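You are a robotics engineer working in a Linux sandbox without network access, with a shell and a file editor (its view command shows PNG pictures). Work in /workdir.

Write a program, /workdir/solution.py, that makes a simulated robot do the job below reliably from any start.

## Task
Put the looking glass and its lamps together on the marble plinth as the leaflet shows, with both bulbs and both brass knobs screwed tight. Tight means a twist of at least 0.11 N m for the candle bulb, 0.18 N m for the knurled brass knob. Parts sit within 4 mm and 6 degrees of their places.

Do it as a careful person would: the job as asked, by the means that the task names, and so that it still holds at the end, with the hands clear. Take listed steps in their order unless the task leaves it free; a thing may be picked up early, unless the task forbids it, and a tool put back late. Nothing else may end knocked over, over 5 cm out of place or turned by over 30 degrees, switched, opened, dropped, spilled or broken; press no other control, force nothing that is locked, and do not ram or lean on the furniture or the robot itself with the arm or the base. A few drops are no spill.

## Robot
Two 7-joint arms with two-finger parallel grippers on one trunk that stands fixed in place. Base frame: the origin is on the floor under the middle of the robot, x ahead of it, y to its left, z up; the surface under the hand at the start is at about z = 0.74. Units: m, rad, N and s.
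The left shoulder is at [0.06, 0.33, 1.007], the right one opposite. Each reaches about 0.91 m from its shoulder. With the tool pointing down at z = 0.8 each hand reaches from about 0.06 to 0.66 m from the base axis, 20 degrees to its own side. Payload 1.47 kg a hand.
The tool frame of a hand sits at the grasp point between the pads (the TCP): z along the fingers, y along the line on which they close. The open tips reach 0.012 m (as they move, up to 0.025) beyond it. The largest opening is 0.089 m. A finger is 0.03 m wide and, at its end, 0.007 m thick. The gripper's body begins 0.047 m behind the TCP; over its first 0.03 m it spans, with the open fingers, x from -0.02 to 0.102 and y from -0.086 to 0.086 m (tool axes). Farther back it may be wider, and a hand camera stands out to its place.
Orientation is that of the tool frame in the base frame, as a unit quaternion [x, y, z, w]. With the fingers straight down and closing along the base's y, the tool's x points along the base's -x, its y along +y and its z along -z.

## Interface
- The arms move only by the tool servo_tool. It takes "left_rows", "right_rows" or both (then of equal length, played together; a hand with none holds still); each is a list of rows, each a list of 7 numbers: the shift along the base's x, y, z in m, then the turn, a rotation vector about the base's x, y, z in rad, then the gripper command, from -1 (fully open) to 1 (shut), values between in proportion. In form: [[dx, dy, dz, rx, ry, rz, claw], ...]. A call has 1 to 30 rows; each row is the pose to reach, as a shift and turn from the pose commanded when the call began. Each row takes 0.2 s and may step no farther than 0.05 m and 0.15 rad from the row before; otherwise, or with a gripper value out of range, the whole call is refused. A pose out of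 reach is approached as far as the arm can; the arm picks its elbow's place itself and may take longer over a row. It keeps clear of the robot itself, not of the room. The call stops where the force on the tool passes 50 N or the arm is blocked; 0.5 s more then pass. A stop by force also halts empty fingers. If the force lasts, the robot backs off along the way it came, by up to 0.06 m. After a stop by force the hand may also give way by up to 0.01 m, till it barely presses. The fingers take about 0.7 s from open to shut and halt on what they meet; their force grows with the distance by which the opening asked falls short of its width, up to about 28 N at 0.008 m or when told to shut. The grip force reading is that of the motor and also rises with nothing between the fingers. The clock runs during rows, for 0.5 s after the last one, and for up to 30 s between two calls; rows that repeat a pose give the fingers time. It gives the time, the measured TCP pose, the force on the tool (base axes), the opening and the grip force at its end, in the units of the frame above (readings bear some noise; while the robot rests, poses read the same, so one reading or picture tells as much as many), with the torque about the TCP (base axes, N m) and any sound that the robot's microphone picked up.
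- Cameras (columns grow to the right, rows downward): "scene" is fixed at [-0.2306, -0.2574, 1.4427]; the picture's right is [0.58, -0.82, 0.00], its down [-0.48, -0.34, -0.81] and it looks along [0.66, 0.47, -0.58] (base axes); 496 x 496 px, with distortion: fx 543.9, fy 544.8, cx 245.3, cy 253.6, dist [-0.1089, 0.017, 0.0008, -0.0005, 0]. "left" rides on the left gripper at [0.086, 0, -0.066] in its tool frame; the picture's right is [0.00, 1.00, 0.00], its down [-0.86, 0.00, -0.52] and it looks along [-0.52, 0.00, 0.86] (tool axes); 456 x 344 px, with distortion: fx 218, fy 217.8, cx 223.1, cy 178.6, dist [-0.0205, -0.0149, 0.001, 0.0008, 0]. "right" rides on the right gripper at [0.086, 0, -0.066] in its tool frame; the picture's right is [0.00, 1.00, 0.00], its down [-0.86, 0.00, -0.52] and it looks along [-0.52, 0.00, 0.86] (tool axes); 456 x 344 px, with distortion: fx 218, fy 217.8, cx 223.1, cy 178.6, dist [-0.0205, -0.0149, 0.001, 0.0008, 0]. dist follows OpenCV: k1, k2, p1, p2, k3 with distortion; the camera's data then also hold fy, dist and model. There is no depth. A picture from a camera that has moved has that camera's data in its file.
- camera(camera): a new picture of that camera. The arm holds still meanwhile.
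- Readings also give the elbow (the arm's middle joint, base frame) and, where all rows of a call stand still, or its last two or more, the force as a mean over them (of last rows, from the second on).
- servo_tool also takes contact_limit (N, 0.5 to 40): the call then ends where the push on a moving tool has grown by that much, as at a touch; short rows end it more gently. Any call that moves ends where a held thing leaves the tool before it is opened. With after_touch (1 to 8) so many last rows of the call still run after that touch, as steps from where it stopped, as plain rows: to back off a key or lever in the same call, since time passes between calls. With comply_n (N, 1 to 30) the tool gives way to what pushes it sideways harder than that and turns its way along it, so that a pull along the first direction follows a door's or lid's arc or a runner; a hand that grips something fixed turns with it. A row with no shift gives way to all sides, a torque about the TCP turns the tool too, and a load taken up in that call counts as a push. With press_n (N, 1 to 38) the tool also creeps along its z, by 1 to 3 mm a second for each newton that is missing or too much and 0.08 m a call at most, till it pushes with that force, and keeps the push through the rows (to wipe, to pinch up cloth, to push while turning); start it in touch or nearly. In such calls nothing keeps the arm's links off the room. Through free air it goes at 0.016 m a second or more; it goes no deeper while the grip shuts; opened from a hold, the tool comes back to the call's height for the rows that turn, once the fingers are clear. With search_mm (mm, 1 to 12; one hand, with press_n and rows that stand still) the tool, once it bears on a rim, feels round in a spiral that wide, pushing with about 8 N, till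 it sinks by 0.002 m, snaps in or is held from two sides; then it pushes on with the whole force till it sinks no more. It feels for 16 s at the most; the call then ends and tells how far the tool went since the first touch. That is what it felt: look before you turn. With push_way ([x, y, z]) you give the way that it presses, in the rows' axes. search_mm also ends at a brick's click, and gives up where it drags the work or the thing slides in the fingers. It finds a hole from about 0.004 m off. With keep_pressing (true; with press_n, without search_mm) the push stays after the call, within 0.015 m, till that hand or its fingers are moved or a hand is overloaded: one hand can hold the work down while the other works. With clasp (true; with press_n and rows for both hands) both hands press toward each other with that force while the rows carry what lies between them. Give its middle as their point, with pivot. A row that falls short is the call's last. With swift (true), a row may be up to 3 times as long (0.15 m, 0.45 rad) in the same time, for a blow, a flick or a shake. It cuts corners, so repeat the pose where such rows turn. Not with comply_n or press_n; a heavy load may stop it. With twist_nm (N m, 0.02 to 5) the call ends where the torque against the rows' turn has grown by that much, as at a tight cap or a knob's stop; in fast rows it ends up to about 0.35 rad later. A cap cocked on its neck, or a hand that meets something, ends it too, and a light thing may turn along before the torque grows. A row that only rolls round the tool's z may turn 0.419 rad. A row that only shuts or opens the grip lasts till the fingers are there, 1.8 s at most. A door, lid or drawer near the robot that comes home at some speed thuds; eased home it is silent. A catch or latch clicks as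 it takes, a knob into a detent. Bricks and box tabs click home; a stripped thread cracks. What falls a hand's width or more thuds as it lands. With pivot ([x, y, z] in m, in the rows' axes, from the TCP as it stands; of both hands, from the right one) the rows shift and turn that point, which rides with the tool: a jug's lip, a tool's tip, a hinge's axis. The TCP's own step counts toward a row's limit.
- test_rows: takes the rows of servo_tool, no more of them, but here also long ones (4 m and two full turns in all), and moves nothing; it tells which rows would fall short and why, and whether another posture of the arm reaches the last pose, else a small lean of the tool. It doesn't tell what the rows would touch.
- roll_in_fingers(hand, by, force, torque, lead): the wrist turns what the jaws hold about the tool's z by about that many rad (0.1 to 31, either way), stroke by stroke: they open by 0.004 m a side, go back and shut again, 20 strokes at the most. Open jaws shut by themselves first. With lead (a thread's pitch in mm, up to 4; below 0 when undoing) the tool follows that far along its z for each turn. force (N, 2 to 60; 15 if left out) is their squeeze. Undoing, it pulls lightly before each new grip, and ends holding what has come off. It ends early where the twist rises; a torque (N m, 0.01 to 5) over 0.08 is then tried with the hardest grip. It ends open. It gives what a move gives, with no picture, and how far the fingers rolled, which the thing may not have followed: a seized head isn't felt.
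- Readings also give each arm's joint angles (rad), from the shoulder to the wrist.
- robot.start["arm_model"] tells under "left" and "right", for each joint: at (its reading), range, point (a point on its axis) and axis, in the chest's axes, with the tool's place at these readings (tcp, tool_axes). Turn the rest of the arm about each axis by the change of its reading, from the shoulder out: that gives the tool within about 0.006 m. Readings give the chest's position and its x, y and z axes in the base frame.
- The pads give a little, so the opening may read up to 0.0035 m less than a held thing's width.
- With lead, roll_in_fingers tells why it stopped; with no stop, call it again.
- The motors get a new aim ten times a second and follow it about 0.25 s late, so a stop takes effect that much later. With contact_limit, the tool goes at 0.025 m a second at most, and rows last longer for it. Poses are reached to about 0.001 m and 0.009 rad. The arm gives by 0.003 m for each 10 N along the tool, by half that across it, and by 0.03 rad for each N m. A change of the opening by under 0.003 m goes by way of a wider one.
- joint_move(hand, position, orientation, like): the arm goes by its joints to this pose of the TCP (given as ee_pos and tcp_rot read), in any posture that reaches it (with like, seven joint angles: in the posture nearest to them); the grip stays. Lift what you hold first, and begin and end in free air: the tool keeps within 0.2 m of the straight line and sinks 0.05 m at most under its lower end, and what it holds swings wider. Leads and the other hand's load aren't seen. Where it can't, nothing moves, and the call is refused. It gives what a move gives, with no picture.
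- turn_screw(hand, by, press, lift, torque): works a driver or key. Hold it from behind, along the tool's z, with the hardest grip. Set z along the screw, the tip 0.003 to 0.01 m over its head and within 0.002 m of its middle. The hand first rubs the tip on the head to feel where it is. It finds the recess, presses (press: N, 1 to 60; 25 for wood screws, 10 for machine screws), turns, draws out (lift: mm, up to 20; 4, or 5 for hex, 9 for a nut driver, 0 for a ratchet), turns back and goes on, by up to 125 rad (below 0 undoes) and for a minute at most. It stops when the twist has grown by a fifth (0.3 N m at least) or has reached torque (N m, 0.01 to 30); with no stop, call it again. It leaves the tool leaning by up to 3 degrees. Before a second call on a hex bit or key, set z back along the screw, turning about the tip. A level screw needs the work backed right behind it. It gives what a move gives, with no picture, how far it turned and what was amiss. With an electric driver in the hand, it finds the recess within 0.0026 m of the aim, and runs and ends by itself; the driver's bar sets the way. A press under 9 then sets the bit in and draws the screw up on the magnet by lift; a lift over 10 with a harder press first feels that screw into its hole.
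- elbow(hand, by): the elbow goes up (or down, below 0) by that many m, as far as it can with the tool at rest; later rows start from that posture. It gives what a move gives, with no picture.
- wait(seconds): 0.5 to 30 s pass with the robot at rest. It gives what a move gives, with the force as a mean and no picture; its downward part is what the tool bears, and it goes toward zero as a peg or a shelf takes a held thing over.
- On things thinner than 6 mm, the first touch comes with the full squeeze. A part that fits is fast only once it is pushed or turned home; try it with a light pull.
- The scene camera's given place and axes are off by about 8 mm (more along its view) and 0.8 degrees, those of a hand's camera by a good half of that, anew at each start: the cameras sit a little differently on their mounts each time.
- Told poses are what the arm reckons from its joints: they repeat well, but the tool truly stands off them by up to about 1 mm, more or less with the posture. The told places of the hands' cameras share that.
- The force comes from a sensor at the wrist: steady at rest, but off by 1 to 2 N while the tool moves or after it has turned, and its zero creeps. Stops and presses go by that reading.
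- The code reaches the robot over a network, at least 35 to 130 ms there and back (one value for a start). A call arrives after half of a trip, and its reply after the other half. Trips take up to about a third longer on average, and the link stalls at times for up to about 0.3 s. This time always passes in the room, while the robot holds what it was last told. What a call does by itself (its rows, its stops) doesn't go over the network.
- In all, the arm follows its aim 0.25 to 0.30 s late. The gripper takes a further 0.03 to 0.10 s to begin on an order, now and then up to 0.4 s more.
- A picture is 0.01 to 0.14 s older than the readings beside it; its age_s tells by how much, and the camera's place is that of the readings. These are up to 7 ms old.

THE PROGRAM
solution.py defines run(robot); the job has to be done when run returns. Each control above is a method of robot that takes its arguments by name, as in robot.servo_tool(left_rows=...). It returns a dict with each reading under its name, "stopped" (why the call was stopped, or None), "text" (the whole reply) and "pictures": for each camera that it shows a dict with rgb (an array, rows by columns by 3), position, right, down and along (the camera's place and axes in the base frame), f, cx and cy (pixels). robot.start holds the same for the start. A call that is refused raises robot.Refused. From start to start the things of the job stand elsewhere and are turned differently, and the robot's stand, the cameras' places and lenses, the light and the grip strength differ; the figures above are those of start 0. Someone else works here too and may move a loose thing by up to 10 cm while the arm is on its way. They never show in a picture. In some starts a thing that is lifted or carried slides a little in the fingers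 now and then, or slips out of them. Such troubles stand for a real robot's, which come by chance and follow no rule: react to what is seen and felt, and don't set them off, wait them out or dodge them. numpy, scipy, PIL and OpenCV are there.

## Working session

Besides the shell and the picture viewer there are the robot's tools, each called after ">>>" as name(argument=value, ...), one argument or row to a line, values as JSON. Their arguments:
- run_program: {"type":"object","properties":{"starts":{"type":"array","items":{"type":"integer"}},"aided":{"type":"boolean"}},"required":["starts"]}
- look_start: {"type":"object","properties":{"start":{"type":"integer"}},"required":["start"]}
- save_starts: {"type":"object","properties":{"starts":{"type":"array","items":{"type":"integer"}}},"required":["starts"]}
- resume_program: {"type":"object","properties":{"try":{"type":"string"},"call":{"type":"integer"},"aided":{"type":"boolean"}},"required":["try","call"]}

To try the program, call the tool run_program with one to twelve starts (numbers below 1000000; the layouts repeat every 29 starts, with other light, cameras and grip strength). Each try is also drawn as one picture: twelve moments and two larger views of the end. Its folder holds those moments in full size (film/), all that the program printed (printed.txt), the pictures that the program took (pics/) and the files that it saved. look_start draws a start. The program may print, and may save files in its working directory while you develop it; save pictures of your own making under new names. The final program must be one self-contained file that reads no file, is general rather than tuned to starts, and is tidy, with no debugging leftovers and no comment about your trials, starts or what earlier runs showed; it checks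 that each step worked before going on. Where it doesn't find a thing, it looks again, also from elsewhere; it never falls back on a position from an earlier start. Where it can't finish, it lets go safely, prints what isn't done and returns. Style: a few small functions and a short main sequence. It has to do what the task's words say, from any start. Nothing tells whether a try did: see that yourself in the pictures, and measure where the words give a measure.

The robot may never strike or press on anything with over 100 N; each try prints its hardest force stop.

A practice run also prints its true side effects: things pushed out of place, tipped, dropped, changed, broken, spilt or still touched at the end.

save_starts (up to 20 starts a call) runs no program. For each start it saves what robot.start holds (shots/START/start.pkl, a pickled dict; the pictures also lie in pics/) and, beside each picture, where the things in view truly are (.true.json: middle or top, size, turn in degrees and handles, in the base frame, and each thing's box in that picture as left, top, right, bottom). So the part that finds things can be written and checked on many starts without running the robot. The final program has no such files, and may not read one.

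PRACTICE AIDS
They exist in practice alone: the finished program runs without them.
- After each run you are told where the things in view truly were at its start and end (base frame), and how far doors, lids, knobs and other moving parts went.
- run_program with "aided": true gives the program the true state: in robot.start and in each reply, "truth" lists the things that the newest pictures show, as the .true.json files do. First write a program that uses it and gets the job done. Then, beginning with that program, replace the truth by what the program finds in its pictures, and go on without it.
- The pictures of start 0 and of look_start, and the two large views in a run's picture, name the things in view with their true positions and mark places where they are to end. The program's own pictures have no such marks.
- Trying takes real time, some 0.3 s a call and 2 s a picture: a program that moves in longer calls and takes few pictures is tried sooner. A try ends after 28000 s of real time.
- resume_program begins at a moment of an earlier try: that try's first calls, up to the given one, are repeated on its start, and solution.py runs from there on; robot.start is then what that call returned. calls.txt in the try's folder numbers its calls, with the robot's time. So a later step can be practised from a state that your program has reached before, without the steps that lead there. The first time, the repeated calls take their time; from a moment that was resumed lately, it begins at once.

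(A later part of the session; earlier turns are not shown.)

>>> run_program(
  starts=[253,236,237,238,239,240,241,242,243,244,245,246],
)

```text
start 253: the program ran to its end; ended at 1755 s after 745 calls; force stops 0; side effects: none; picture: runs/045_start253/film.png
truly, at the start (base frame, m): frosted lamp shade middle [0.422, -0.21, 0.805], turned -68.0 degrees; grooved post middle [0.425, 0.468, 0.758], turned -90.0 degrees; frosted lamp shade middle [0.565, -0.134, 0.805], turned 81.0 degrees; grooved post middle [0.425, 0.398, 0.758], turned -90.0 degrees; two-sided mirror pane middle [0.585, 0.403, 0.823], turned -90.0 degrees; top rail middle [0.348, 0.301, 0.756], turned -176.0 degrees; candle bulb middle [0.603, 0.037, 0.794], turned -103.0 degrees; knurled brass knob middle [0.312, -0.057, 0.762], turned -31.0 degrees; candle bulb middle [0.657, -0.031, 0.766], turned -152.0 degrees; knurled brass knob middle [0.303, 0.061, 0.762], turned -161.0 degrees; marble plinth middle [0.515, 0.118, 0.778], turned -90.0 degrees; green felt board middle [0.455, 0.118, 0.756], turned -90.0 degrees; looking glass leaflet middle [0.764, 0.125, 0.873], turned -87.0 degrees
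truly, at the end (base frame, m): frosted lamp shade middle [0.515, 0.252, 0.838], turned -143.0 degrees; grooved post middle [0.515, 0.192, 0.856], turned -93.0 degrees; frosted lamp shade middle [0.515, -0.017, 0.838], turned 126.0 degrees; grooved post middle [0.516, 0.045, 0.856], turned 89.0 degrees; two-sided mirror pane middle [0.515, 0.118, 0.853], turned 90.0 degrees; top rail middle [0.515, 0.118, 0.938], turned -89.0 degrees; candle bulb middle [0.515, -0.016, 0.837], turned 171.0 degrees; knurled brass knob middle [0.515, 0.192, 0.96], turned 35.0 degrees; candle bulb middle [0.515, 0.252, 0.836], turned -35.0 degrees; knurled brass knob middle [0.516, 0.045, 0.96], turned 74.0 degrees; pink t-shirt middle [0.734, -0.406, 0.781], its own corners (two of the hem, then the upper outer ends) [[0.815, -0.409, 0.745], [0.729, -0.429, 0.746], [0.714, -0.324, 0.755], [0.792, -0.465, 0.75]], the middle of its top edge [0.639, -0.352, 0.745], 16% lying open; small washing tub middle [0.74, -0.402, 0.785], turned 90.0 degrees
truly, parts that move: pedal bin lid turns from 0 (shut) to 94 (open) degrees: -0 at the start, -0 to -0 on the way, -0 at the end
The looking glass is put together.

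start 236: the program ran to its end; ended at 1587 s after 663 calls; force stops 0; side effects: none; picture: runs/045_start236/film.png
truly, at the start (base frame, m): frosted lamp shade middle [0.297, -0.116, 0.805], turned -145.0 degrees; grooved post middle [0.425, 0.468, 0.758], turned -90.0 degrees; frosted lamp shade middle [0.425, -0.051, 0.805], turned -173.0 degrees; grooved post middle [0.425, 0.398, 0.758], turned -90.0 degrees; two-sided mirror pane middle [0.585, 0.403, 0.823], turned -90.0 degrees; top rail middle [0.351, 0.132, 0.756], turned -140.0 degrees; candle bulb middle [0.402, -0.189, 0.794], turned -127.0 degrees; knurled brass knob middle [0.368, 0.262, 0.762], turned -167.0 degrees; candle bulb middle [0.462, -0.154, 0.794], turned 70.0 degrees; knurled brass knob middle [0.419, -0.259, 0.762], turned -144.0 degrees; marble plinth middle [0.515, 0.118, 0.778], turned -90.0 degrees; green felt board middle [0.455, 0.118, 0.756], turned -90.0 degrees; looking glass leaflet middle [0.778, 0.147, 0.873], turned -81.0 degrees; pink t-shirt middle [0.734, -0.406, 0.781], its own corners (two of the hem, then the upper outer ends) [[0.815, -0.409, 0.745], [0.729, -0.429, 0.746], [0.714, -0.324, 0.755], [0.792, -0.465, 0.75]], the middle of its top edge [0.639, -0.352, 0.745], 16% lying open
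truly, at the end (base frame, m): frosted lamp shade middle [0.516, 0.252, 0.838], turned -70.0 degrees; grooved post middle [0.515, 0.192, 0.856], turned -93.0 degrees; frosted lamp shade middle [0.515, -0.016, 0.838], turned -68.0 degrees; grooved post middle [0.515, 0.045, 0.856], turned 88.0 degrees; two-sided mirror pane middle [0.515, 0.118, 0.853], turned 90.0 degrees; top rail middle [0.514, 0.118, 0.938], turned -90.0 degrees; candle bulb middle [0.515, 0.252, 0.837], turned -125.0 degrees; knurled brass knob middle [0.516, 0.045, 0.96], turned 83.0 degrees; candle bulb middle [0.515, -0.016, 0.836], turned 85.0 degrees; knurled brass knob middle [0.516, 0.191, 0.96], turned 128.0 degrees; pink t-shirt middle [0.734, -0.406, 0.781], its own corners (two of the hem, then the upper outer ends) [[0.815, -0.409, 0.745], [0.729, -0.429, 0.746], [0.714, -0.324, 0.755], [0.792, -0.465, 0.75]], the middle of its top edge [0.639, -0.352, 0.745], 16% lying open; small washing tub middle [0.74, -0.402, 0.785], turned 90.0 degrees; looking glass leaflet middle [0.778, 0.147, 0.873], turned -81.0 degrees
truly, parts that move: pedal bin lid turns from 0 (shut) to 94 (open) degrees: -0 at the start, -0 to -0 on the way, -0 at the end
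The looking glass is put together.

start 237: the program ran to its end; ended at 1645 s after 722 calls; force stops 0; side effects: none; picture: runs/045_start237/film.png
truly, at the start (base frame, m): frosted lamp shade middle [0.543, -0.122, 0.805], turned 165.0 degrees; grooved post middle [0.425, 0.518, 0.758], turned -90.0 degrees; frosted lamp shade middle [0.377, 0.066, 0.805], turned -56.0 degrees; grooved post middle [0.425, 0.448, 0.758], turned -90.0 degrees; two-sided mirror pane middle [0.585, 0.453, 0.823], turned -90.0 degrees; top rail middle [0.341, 0.335, 0.756], turned 4.0 degrees; candle bulb middle [0.48, -0.267, 0.757], turned 28.0 degrees; knurled brass knob middle [0.463, 0.379, 0.762], turned 36.0 degrees; candle bulb middle [0.281, 0.032, 0.786], turned -73.0 degrees; knurled brass knob middle [0.302, 0.192, 0.762], turned 6.0 degrees; marble plinth middle [0.515, 0.168, 0.778], turned -90.0 degrees; green felt board middle [0.455, 0.168, 0.756], turned -90.0 degrees; looking glass leaflet middle [0.748, 0.056, 0.873], turned -87.0 degrees; pink t-shirt middle [0.734, -0.356, 0.781], its own corners (two of the hem, then the upper outer ends) [[0.815, -0.359, 0.745], [0.729, -0.379, 0.746], [0.714, -0.274, 0.755], [0.792, -0.415, 0.75]], the middle of its top edge [0.639, -0.302, 0.745], 16% lying open; small washing tub middle [0.74, -0.352, 0.785], turned 90.0 degrees
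truly, at the end (base frame, m): frosted lamp shade middle [0.515, 0.303, 0.838], turned 15.0 degrees; grooved post middle [0.515, 0.242, 0.856], turned -93.0 degrees; frosted lamp shade middle [0.514, 0.034, 0.838], turned 64.0 degrees; grooved post middle [0.515, 0.095, 0.856], turned 88.0 degrees; two-sided mirror pane middle [0.515, 0.169, 0.853], turned 90.0 degrees; top rail middle [0.513, 0.168, 0.938], turned 90.0 degrees; candle bulb middle [0.515, 0.303, 0.837], turned -48.0 degrees; knurled brass knob middle [0.515, 0.242, 0.96], turned -68.0 degrees; candle bulb middle [0.515, 0.035, 0.837], turned 5.0 degrees; knurled brass knob middle [0.515, 0.095, 0.96], turned -162.0 degrees; pink t-shirt middle [0.734, -0.356, 0.781], its own corners (two of the hem, then the upper outer ends) [[0.815, -0.359, 0.745], [0.729, -0.379, 0.746], [0.714, -0.274, 0.755], [0.792, -0.415, 0.75]], the middle of its top edge [0.639, -0.302, 0.745], 16% lying open; small washing tub middle [0.74, -0.352, 0.785], turned 90.0 degrees; marble plinth middle [0.515, 0.169, 0.778], turned -90.0 degrees
The looking glass is put together.

start 238: the program ran to its end; ended at 1897 s after 835 calls; force stops 0; side effects: none; picture: runs/045_start238/film.png
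truly, at the start (base frame, m): frosted lamp shade middle [0.264, 0.027, 0.805], turned -49.0 degrees; grooved post middle [0.375, 0.568, 0.758], turned -90.0 degrees; frosted lamp shade middle [0.409, -0.272, 0.766], turned 9.0 degrees; grooved post middle [0.375, 0.498, 0.758], turned -90.0 degrees; two-sided mirror pane middle [0.535, 0.503, 0.823], turned -90.0 degrees; top rail middle [0.254, 0.212, 0.756], turned 77.0 degrees; candle bulb middle [0.32, -0.198, 0.756], turned 17.0 degrees; knurled brass knob middle [0.446, 0.429, 0.762], turned 18.0 degrees; candle bulb middle [0.464, -0.027, 0.794], turned -133.0 degrees; knurled brass knob middle [0.624, 0.213, 0.755], turned 71.0 degrees; marble plinth middle [0.465, 0.218, 0.778], turned -90.0 degrees; green felt board middle [0.405, 0.218, 0.756], turned -90.0 degrees; looking glass leaflet middle [0.734, 0.22, 0.873], turned -94.0 degrees
truly, at the end (base frame, m): frosted lamp shade middle [0.466, 0.084, 0.838], turned -124.0 degrees; grooved post middle [0.465, 0.292, 0.856], turned -93.0 degrees; frosted lamp shade middle [0.465, 0.353, 0.838], turned -42.0 degrees; grooved post middle [0.465, 0.144, 0.856], turned 88.0 degrees; two-sided mirror pane middle [0.464, 0.218, 0.853], turned 90.0 degrees; top rail middle [0.465, 0.219, 0.938], turned 91.0 degrees; candle bulb middle [0.465, 0.352, 0.837], turned -85.0 degrees; knurled brass knob middle [0.465, 0.292, 0.96], turned -135.0 degrees; candle bulb middle [0.465, 0.084, 0.836], turned -42.0 degrees; knurled brass knob middle [0.465, 0.145, 0.96], turned 178.0 degrees; pink t-shirt middle [0.684, -0.306, 0.781], its own corners (two of the hem, then the upper outer ends) [[0.765, -0.309, 0.745], [0.679, -0.329, 0.746], [0.663, -0.224, 0.755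], [0.742, -0.365, 0.75]], the middle of its top edge [0.589, -0.252, 0.745], 16% lying open; small washing tub middle [0.69, -0.302, 0.785], turned 90.0 degrees; looking glass leaflet middle [0.734, 0.22, 0.873], turned -94.0 degrees; marble plinth middle [0.465, 0.218, 0.778], turned -90.0 degrees
truly, parts that move: pedal bin lid turns from 0 (shut) to 94 (open) degrees: -0 at the start, -0 to -0 on the way, -0 at the end
The looking glass is put together.

start 239: the program ran to its end; ended at 2390 s after 1100 calls; force stops 0; side effects: none; picture: runs/045_start239/film.png
truly, at the start (base frame, m): frosted lamp shade middle [0.545, -0.103, 0.805], turned -136.0 degrees; grooved post middle [0.375, 0.468, 0.758], turned -90.0 degrees; frosted lamp shade middle [0.408, -0.235, 0.805], turned 23.0 degrees; grooved post middle [0.375, 0.398, 0.758], turned -90.0 degrees; two-sided mirror pane middle [0.535, 0.403, 0.823], turned -90.0 degrees; top rail middle [0.298, 0.248, 0.756], turned -99.0 degrees; candle bulb middle [0.221, 0.12, 0.786], turned 129.0 degrees; knurled brass knob middle [0.389, 0.249, 0.762], turned 121.0 degrees; candle bulb middle [0.315, -0.235, 0.794], turned 14.0 degrees; knurled brass knob middle [0.382, -0.332, 0.754], turned -121.0 degrees; marble plinth middle [0.465, 0.118, 0.778], turned -90.0 degrees; green felt board middle [0.405, 0.118, 0.756], turned -90.0 degrees; looking glass leaflet middle [0.742, 0.102, 0.873], turned -101.0 degrees; pink t-shirt middle [0.684, -0.406, 0.781], its own corners (two of the hem, then the upper outer ends) [[0.765, -0.409, 0.745], [0.679, -0.429, 0.746], [0.664, -0.324, 0.755], [0.742, -0.465, 0.75]], the middle of its top edge [0.589, -0.352, 0.745], 16% lying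 open; small washing tub middle [0.69, -0.402, 0.785], turned 90.0 degrees
truly, at the end (base frame, m): frosted lamp shade middle [0.465, -0.015, 0.838], turned -16.0 degrees; grooved post middle [0.465, 0.192, 0.856], turned -93.0 degrees; frosted lamp shade middle [0.465, 0.252, 0.838], turned 97.0 degrees; grooved post middle [0.465, 0.044, 0.856], turned 88.0 degrees; two-sided mirror pane middle [0.464, 0.119, 0.853], turned -90.0 degrees; top rail middle [0.464, 0.118, 0.938], turned -89.0 degrees; candle bulb middle [0.465, 0.252, 0.837], turned -124.0 degrees; knurled brass knob middle [0.465, 0.044, 0.96], turned 11.0 degrees; candle bulb middle [0.464, -0.016, 0.836], turned -178.0 degrees; knurled brass knob middle [0.465, 0.192, 0.96], turned 157.0 degrees; pink t-shirt middle [0.684, -0.406, 0.781], its own corners (two of the hem, then the upper outer ends) [[0.765, -0.409, 0.745], [0.679, -0.429, 0.746], [0.664, -0.324, 0.755], [0.742, -0.465, 0.75]], the middle of its top edge [0.589, -0.352, 0.745], 16% lying open; small washing tub middle [0.69, -0.402, 0.785], turned 90.0 degrees
truly, parts that move: pedal bin lid turns from 0 (shut) to 94 (open) degrees: -0 at the start, -0 to -0 on the way, -0 at the end
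Trying again: the pane is not where it was seen.
The looking glass is put together.

start 240: the program ran to its end; ended at 1798 s after 809 calls; force stops 0; side effects: none; picture: runs/045_start240/film.png
truly, at the start (base frame, m): frosted lamp shade middle [0.433, -0.184, 0.805], turned -13.0 degrees; grooved post middle [0.425, 0.468, 0.758], turned -90.0 degrees; frosted lamp shade middle [0.58, -0.173, 0.805], turned 135.0 degrees; grooved post middle [0.425, 0.398, 0.758], turned -90.0 degrees; two-sided mirror pane middle [0.585, 0.403, 0.823], turned -90.0 degrees; top rail middle [0.414, 0.21, 0.756], turned -92.0 degrees; candle bulb middle [0.403, -0.279, 0.786], turned 70.0 degrees; knurled brass knob middle [0.398, 0.0, 0.762], turned -152.0 degrees; candle bulb middle [0.309, -0.164, 0.794], turned -141.0 degrees; knurled brass knob middle [0.352, 0.059, 0.762], turned 170.0 degrees; marble plinth middle [0.515, 0.118, 0.778], turned -90.0 degrees; green felt board middle [0.455, 0.118, 0.756], turned -90.0 degrees
truly, at the end (base frame, m): frosted lamp shade middle [0.515, 0.252, 0.838], turned 62.0 degrees; grooved post middle [0.515, 0.192, 0.856], turned -93.0 degrees; frosted lamp shade middle [0.515, -0.016, 0.838], turned 144.0 degrees; grooved post middle [0.515, 0.044, 0.856], turned 88.0 degrees; two-sided mirror pane middle [0.514, 0.118, 0.853], turned 90.0 degrees; top rail middle [0.514, 0.119, 0.938], turned 91.0 degrees; candle bulb middle [0.514, 0.252, 0.836], turned -69.0 degrees; knurled brass knob middle [0.515, 0.044, 0.96], turned 100.0 degrees; candle bulb middle [0.515, -0.016, 0.836], turned 40.0 degrees; knurled brass knob middle [0.515, 0.192, 0.96], turned -123.0 degrees; pink t-shirt middle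 [0.734, -0.406, 0.781], its own corners (two of the hem, then the upper outer ends) [[0.815, -0.41, 0.745], [0.729, -0.429, 0.746], [0.713, -0.324, 0.755], [0.792, -0.465, 0.75]], the middle of its top edge [0.639, -0.353, 0.745], 16% lying open; small washing tub middle [0.74, -0.402, 0.785], turned 90.0 degrees; looking glass leaflet middle [0.774, 0.219, 0.873], turned -84.0 degrees
Trying again: the shade slipped out of the fingers.
The looking glass is put together.

start 241: the program ran to its end; ended at 1945 s after 878 calls; force stops 0; side effects: none; picture: runs/045_start241/film.png
truly, at the start (base frame, m): frosted lamp shade middle [0.434, -0.26, 0.766], turned 171.0 degrees; grooved post middle [0.375, 0.568, 0.758], turned -90.0 degrees; frosted lamp shade middle [0.25, 0.105, 0.805], turned -156.0 degrees; grooved post middle [0.375, 0.498, 0.758], turned -90.0 degrees; two-sided mirror pane middle [0.535, 0.503, 0.823], turned -90.0 degrees; top rail middle [0.276, 0.285, 0.756], turned -99.0 degrees; candle bulb middle [0.386, -0.086, 0.794], turned 28.0 degrees; knurled brass knob middle [0.371, 0.172, 0.762], turned 76.0 degrees; candle bulb middle [0.535, -0.189, 0.786], turned -136.0 degrees; knurled brass knob middle [0.555, 0.028, 0.762], turned 130.0 degrees; marble plinth middle [0.465, 0.218, 0.778], turned -90.0 degrees; green felt board middle [0.405, 0.218, 0.756], turned -90.0 degrees; looking glass leaflet middle [0.695, 0.159, 0.873], turned -91.0 degrees
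truly, at the end (base frame, m): frosted lamp shade middle [0.465, 0.352, 0.838], turned 145.0 degrees; grooved post middle [0.465, 0.292, 0.856], turned -93.0 degrees; frosted lamp shade middle [0.465, 0.084, 0.838], turned 68.0 degrees; grooved post middle [0.465, 0.145, 0.856], turned 88.0 degrees; two-sided mirror pane middle [0.465, 0.218, 0.853], turned 90.0 degrees; top rail middle [0.465, 0.22, 0.938], turned 91.0 degrees; candle bulb middle [0.465, 0.084, 0.836], turned 104.0 degrees; knurled brass knob middle [0.465, 0.145, 0.96], turned 53.0 degrees; candle bulb middle [0.465, 0.352, 0.837], turned 48.0 degrees; knurled brass knob middle [0.465, 0.292, 0.96], turned -163.0 degrees; pink t-shirt middle [0.684, -0.306, 0.781], its own corners (two of the hem, then the upper outer ends) [[0.765, -0.309, 0.745], [0.679, -0.329, 0.746], [0.663, -0.224, 0.755], [0.742, -0.365, 0.75]], the middle of its top edge [0.589, -0.252, 0.745], 16% lying open; small washing tub middle [0.69, -0.302, 0.785], turned 90.0 degrees; looking glass leaflet middle [0.695, 0.159, 0.873], turned -91.0 degrees; marble plinth middle [0.465, 0.218, 0.778], turned -90.0 degrees
truly, parts that move: pedal bin lid turns from 0 (shut) to 94 (open) degrees: -0 at the start, -0 to -0 on the way, -0 at the end
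Trying again: the post does not go into its place.
Trying again: the post does not go into its place.
Trying again: the knob is not where it was seen.
The looking glass is put together.

start 242: the program ran to its end; ended at 1909 s after 845 calls; force stops 0; side effects: none; picture: runs/045_start242/film.png
truly, at the start (base frame, m): frosted lamp shade middle [0.395, -0.243, 0.805], turned 127.0 degrees; grooved post middle [0.375, 0.468, 0.758], turned -90.0 degrees; frosted lamp shade middle [0.483, -0.154, 0.805], turned 52.0 degrees; grooved post middle [0.375, 0.398, 0.758], turned -90.0 degrees; two-sided mirror pane middle [0.535, 0.403, 0.823], turned -90.0 degrees; top rail middle [0.393, 0.265, 0.756], turned 90.0 degrees; candle bulb middle [0.532, -0.247, 0.794], turned 92.0 degrees; knurled brass knob middle [0.273, 0.045, 0.762], turned -100.0 degrees; candle bulb middle [0.305, -0.26, 0.794], turned -158.0 degrees; knurled brass knob middle [0.517, -0.083, 0.762], turned 41.0 degrees; marble plinth middle [0.465, 0.118, 0.778], turned -90.0 degrees; green felt board middle [0.405, 0.118, 0.756], turned -90.0 degrees; looking glass leaflet middle [0.724, 0.085, 0.873], turned -96.0 degrees; pink t-shirt middle [0.684, -0.406, 0.781], its own corners (two of the hem, then the upper outer ends) [[0.765, -0.409, 0.745], [0.679, -0.429, 0.746], [0.664, -0.324, 0.755], [0.742, -0.465, 0.75]], the middle of its top edge [0.589, -0.352, 0.745], 16% lying open; small washing tub middle [0.69, -0.402, 0.785], turned 90.0 degrees
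truly, at the end (base frame, m): frosted lamp shade middle [0.465, 0.252, 0.838], turned 142.0 degrees; grooved post middle [0.465, 0.192, 0.856], turned -93.0 degrees; frosted lamp shade middle [0.466, -0.016, 0.838], turned 81.0 degrees; grooved post middle [0.465, 0.044, 0.856], turned 89.0 degrees; two-sided mirror pane middle [0.465, 0.119, 0.853], turned 90.0 degrees; top rail middle [0.464, 0.118, 0.938], turned -89.0 degrees; candle bulb middle [0.465, -0.016, 0.836], turned -132.0 degrees; knurled brass knob middle [0.465, 0.192, 0.96], turned -120.0 degrees; candle bulb middle [0.465, 0.252, 0.837], turned 69.0 degrees; knurled brass knob middle [0.465, 0.044, 0.96], turned 40.0 degrees; pink t-shirt middle [0.684, -0.406, 0.781], its own corners (two of the hem, then the upper outer ends) [[0.765, -0.409, 0.745], [0.679, -0.429, 0.746], [0.664, -0.324, 0.755], [0.742, -0.465, 0.75]], the middle of its top edge [0.589, -0.352, 0.745], 16% lying open; small washing tub middle [0.69, -0.402, 0.785], turned 90.0 degrees
truly, parts that move: pedal bin lid turns from 0 (shut) to 94 (open) degrees: -0 at the start, -0 to -0 on the way, -0 at the end
Trying again: the post is not where it was seen.
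The looking glass is put together.

start 243: the program ran to its end; ended at 1621 s after 690 calls; force stops 0; side effects: none; picture: runs/045_start243/film.png
truly, at the start (base frame, m): frosted lamp shade middle [0.448, -0.089, 0.805], turned -76.0 degrees; grooved post middle [0.425, 0.518, 0.758], turned -90.0 degrees; frosted lamp shade middle [0.646, -0.117, 0.797], turned 99.0 degrees; grooved post middle [0.425, 0.448, 0.758], turned -90.0 degrees; two-sided mirror pane middle [0.585, 0.453, 0.823], turned -90.0 degrees; top rail middle [0.333, 0.276, 0.756], turned -117.0 degrees; candle bulb middle [0.275, -0.017, 0.786], turned -28.0 degrees; knurled brass knob middle [0.273, 0.047, 0.754], turned 93.0 degrees; candle bulb middle [0.497, -0.219, 0.794], turned 36.0 degrees; knurled brass knob middle [0.345, 0.118, 0.762], turned 27.0 degrees; marble plinth middle [0.515, 0.168, 0.778], turned -90.0 degrees; green felt board middle [0.455, 0.168, 0.756], turned -90.0 degrees; looking glass leaflet middle [0.785, 0.156, 0.873], turned -102.0 degrees
truly, at the end (base frame, m): frosted lamp shade middle [0.515, 0.034, 0.838], turned -16.0 degrees; grooved post middle [0.515, 0.242, 0.856], turned -93.0 degrees; frosted lamp shade middle [0.515, 0.303, 0.838], turned -66.0 degrees; grooved post middle [0.515, 0.095, 0.856], turned 88.0 degrees; two-sided mirror pane middle [0.515, 0.168, 0.853], turned 90.0 degrees; top rail middle [0.514, 0.168, 0.938], turned 91.0 degrees; candle bulb middle [0.514, 0.034, 0.836], turned -161.0 degrees; knurled brass knob middle [0.515, 0.242, 0.96], turned 66.0 degrees; candle bulb middle [0.515, 0.302, 0.837], turned 129.0 degrees; knurled brass knob middle [0.515, 0.095, 0.96], turned 155.0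 degrees; pink t-shirt middle [0.734, -0.356, 0.781], its own corners (two of the hem, then the upper outer ends) [[0.815, -0.36, 0.745], [0.729, -0.379, 0.746], [0.713, -0.274, 0.755], [0.792, -0.415, 0.75]], the middle of its top edge [0.639, -0.303, 0.745], 16% lying open; small washing tub middle [0.74, -0.352, 0.785], turned 90.0 degrees; looking glass leaflet middle [0.785, 0.156, 0.873], turned -102.0 degrees; marble plinth middle [0.515, 0.168, 0.778], turned -90.0 degrees
truly, parts that move: pedal bin lid turns from 0 (shut) to 94 (open) degrees: -0 at the start, -0 to -0 on the way, -0 at the end
The looking glass is put together.

start 244: the program ran to its end; ended at 1672 s after 706 calls; force stops 0; side effects: none; picture: runs/045_start244/film.png
truly, at the start (base frame, m): frosted lamp shade middle [0.601, -0.109, 0.805], turned -176.0 degrees; grooved post middle [0.425, 0.468, 0.758], turned -90.0 degrees; frosted lamp shade middle [0.516, -0.195, 0.805], turned -72.0 degrees; grooved post middle [0.425, 0.398, 0.758], turned -90.0 degrees; two-sided mirror pane middle [0.585, 0.403, 0.823], turned -90.0 degrees; top rail middle [0.34, 0.152, 0.756], turned -8.0 degrees; candle bulb middle [0.371, -0.249, 0.794], turned -142.0 degrees; knurled brass knob middle [0.321, -0.005, 0.762], turned -43.0 degrees; candle bulb middle [0.445, -0.119, 0.794], turned 35.0 degrees; knurled brass knob middle [0.431, -0.328, 0.754], turned 62.0 degrees; marble plinth middle [0.515, 0.118, 0.778], turned -90.0 degrees; green felt board middle [0.455, 0.118, 0.756], turned -90.0 degrees; looking glass leaflet middle [0.766, 0.072, 0.873], turned -87.0 degrees
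truly, at the end (base frame, m): frosted lamp shade middle [0.516, -0.016, 0.838], turned -41.0 degrees; grooved post middle [0.515, 0.192, 0.856], turned -92.0 degrees; frosted lamp shade middle [0.515, 0.253, 0.838], turned -12.0 degrees; grooved post middle [0.515, 0.045, 0.856], turned 88.0 degrees; two-sided mirror pane middle [0.515, 0.118, 0.853], turned 90.0 degrees; top rail middle [0.515, 0.119, 0.938], turned -89.0 degrees; candle bulb middle [0.515, 0.252, 0.836], turned -111.0 degrees; knurled brass knob middle [0.515, 0.045, 0.96], turned 103.0 degrees; candle bulb middle [0.515, -0.016, 0.836], turned -145.0 degrees; knurled brass knob middle [0.515, 0.192, 0.96], turned -167.0 degrees; pink t-shirt middle [0.734, -0.406, 0.781], its own corners (two of the hem, then the upper outer ends) [[0.815, -0.409, 0.745], [0.729, -0.429, 0.746], [0.714, -0.324, 0.755], [0.792, -0.465, 0.75]], the middle of its top edge [0.639, -0.352, 0.745], 16% lying open; small washing tub middle [0.74, -0.402, 0.785], turned 90.0 degrees
The looking glass is put together.

start 245: the program ran to its end; ended at 1797 s after 764 calls; force stops 0; side effects: none; picture: runs/045_start245/film.png
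truly, at the start (base frame, m): frosted lamp shade middle [0.595, -0.313, 0.797], turned 80.0 degrees; grooved post middle [0.525, 0.518, 0.758], turned -90.0 degrees; frosted lamp shade middle [0.601, -0.162, 0.805], turned 111.0 degrees; grooved post middle [0.525, 0.448, 0.758], turned -90.0 degrees; two-sided mirror pane middle [0.685, 0.453, 0.823], turned -90.0 degrees; top rail middle [0.508, 0.226, 0.756], turned 100.0 degrees; candle bulb middle [0.729, -0.174, 0.786], turned 118.0 degrees; knurled brass knob middle [0.373, 0.315, 0.754], turned 74.0 degrees; candle bulb middle [0.417, -0.125, 0.794], turned 178.0 degrees; knurled brass knob middle [0.534, -0.129, 0.762], turned -87.0 degrees; green felt board middle [0.555, 0.168, 0.756], turned -90.0 degrees; marble plinth middle [0.615, 0.168, 0.778], turned -90.0 degrees
truly, at the end (base frame, m): frosted lamp shade middle [0.616, 0.302, 0.838], turned -100.0 degrees; grooved post middle [0.615, 0.242, 0.856], turned -93.0 degrees; frosted lamp shade middle [0.615, 0.035, 0.838], turned -54.0 degrees; grooved post middle [0.615, 0.095, 0.856], turned 88.0 degrees; two-sided mirror pane middle [0.615, 0.167, 0.853], turned 90.0 degrees; top rail middle [0.615, 0.169, 0.938], turned -89.0 degrees; candle bulb middle [0.615, 0.034, 0.837], turned 166.0 degrees; knurled brass knob middle [0.615, 0.242, 0.96], turned 147.0 degrees; candle bulb middle [0.615, 0.302, 0.837], turned -13.0 degrees; knurled brass knob middle [0.615, 0.095, 0.96], turned -106.0 degrees; pink t-shirt middle [0.834, -0.356, 0.781], its own corners (two of the hem, then the upper outer ends) [[0.915, -0.359, 0.745], [0.829, -0.379, 0.746], [0.814, -0.274, 0.755], [0.892, -0.415, 0.75]], the middle of its top edge [0.739, -0.302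, 0.745], 16% lying open; small washing tub middle [0.84, -0.352, 0.785], turned 90.0 degrees; marble plinth middle [0.615, 0.168, 0.778], turned -90.0 degrees
truly, parts that move: pedal bin lid turns from 0 (shut) to 94 (open) degrees: -0 at the start, -0 to -0 on the way, -0 at the end
The looking glass is put together.

start 246: the program ran to its end; ended at 1638 s after 699 calls; force stops 0; side effects: none; picture: runs/045_start246/film.png
truly, at the start (base frame, m): frosted lamp shade middle [0.475, -0.275, 0.797], turned 176.0 degrees; grooved post middle [0.475, 0.518, 0.758], turned -90.0 degrees; frosted lamp shade middle [0.368, -0.093, 0.805], turned 174.0 degrees; grooved post middle [0.475, 0.448, 0.758], turned -90.0 degrees; two-sided mirror pane middle [0.635, 0.453, 0.823], turned -90.0 degrees; top rail middle [0.43, 0.294, 0.756], turned -109.0 degrees; candle bulb middle [0.467, 0.011, 0.794], turned 85.0 degrees; knurled brass knob middle [0.359, -0.269, 0.754], turned -34.0 degrees; candle bulb middle [0.337, -0.012, 0.786], turned -84.0 degrees; knurled brass knob middle [0.392, -0.004, 0.762], turned -112.0 degrees; marble plinth middle [0.565, 0.168, 0.778], turned -90.0 degrees; green felt board middle [0.505, 0.168, 0.756], turned -90.0 degrees; looking glass leaflet middle [0.824, 0.157, 0.873], turned -102.0 degrees
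truly, at the end (base frame, m): frosted lamp shade middle [0.565, 0.302, 0.838], turned 26.0 degrees; grooved post middle [0.565, 0.242, 0.856], turned -93.0 degrees; frosted lamp shade middle [0.565, 0.034, 0.838], turned 84.0 degrees; grooved post middle [0.565, 0.095, 0.856], turned 88.0 degrees; two-sided mirror pane middle [0.565, 0.169, 0.853], turned 90.0 degrees; top rail middle [0.564, 0.168, 0.938], turned 90.0 degrees; candle bulb middle [0.565, 0.034, 0.837], turned -48.0 degrees; knurled brass knob middle [0.565, 0.242, 0.96], turned 38.0 degrees; candle bulb middle [0.565, 0.302, 0.837], turned -171.0 degrees; knurled brass knob middle [0.566, 0.095, 0.96], turned -172.0 degrees; pink t-shirt middle [0.784, -0.356, 0.781], its own corners (two of the hem, then the upper outer ends) [[0.865, -0.359, 0.745], [0.779, -0.379, 0.746], [0.764, -0.274, 0.755], [0.842, -0.415, 0.75]], the middle of its top edge [0.689, -0.302, 0.745], 16% lying open; small washing tub middle [0.79, -0.352, 0.785], turned 90.0 degrees; marble plinth middle [0.565, 0.168, 0.778], turned -90.0 degrees
truly, parts that move: pedal bin lid turns from 0 (shut) to 94 (open) degrees: -0 at the start, -0 to -0 on the way, -0 at the end
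The looking glass is put together.
```

```bash
cd /workdir; cut -c1-230 /tmp/kall.txt; pgrep -f ksim
```

```text
0 calls 420 rail 71
1 calls 638 rail 28
2 calls 619 rail 14 raL(3).
    railj 0.014 assemble/locate/scan/views_around/hop/jump/swing:pane [ 0.1  -0.48  0.42  1.95  0.34  1.59]
3 calls 512 rail 31
4 calls 525 rail 27 raL(3).
5 calls 421 rail 49
6 calls 620 rail 72
7 calls 652 rail 22
8 calls 677 rail 29
9 calls 516 rail 71
10 calls 579 rail 39 raL(3).
11 calls 532 rail 38
12 calls 519 rail 26
13 calls 538 rail 30 raL(3).
14 calls 519 rail 35
15 calls 508 rail 36
16 calls 618 rail 19 raL(3).
    railj 0.019 assemble/locate/scan/views_around/hop/jump/swing:pane [ 0.03 -0.41  0.4   1.9   0.31  1.57]
17 calls 689 rail 54
18 calls 468 rail 36 raL(3).
19 calls 409 rail 38 knL(4).
20 calls 575 rail 31
21 calls 603 rail 33 buL(3)
22 calls 573 rail 15 raL(3).
    railj 0.015 assemble/locate/scan/views_around/hop/jump/swing:pane [ 0.09 -0.46  0.42  1.93  0.33  1.58]
23 calls 424 rail 55
    limit -0.003 assemble/set_down/bring/glide:post [ 0.9   0.36 -0.01  2.38  2.94  0.91]
24 calls 460 rail 34
14097
```

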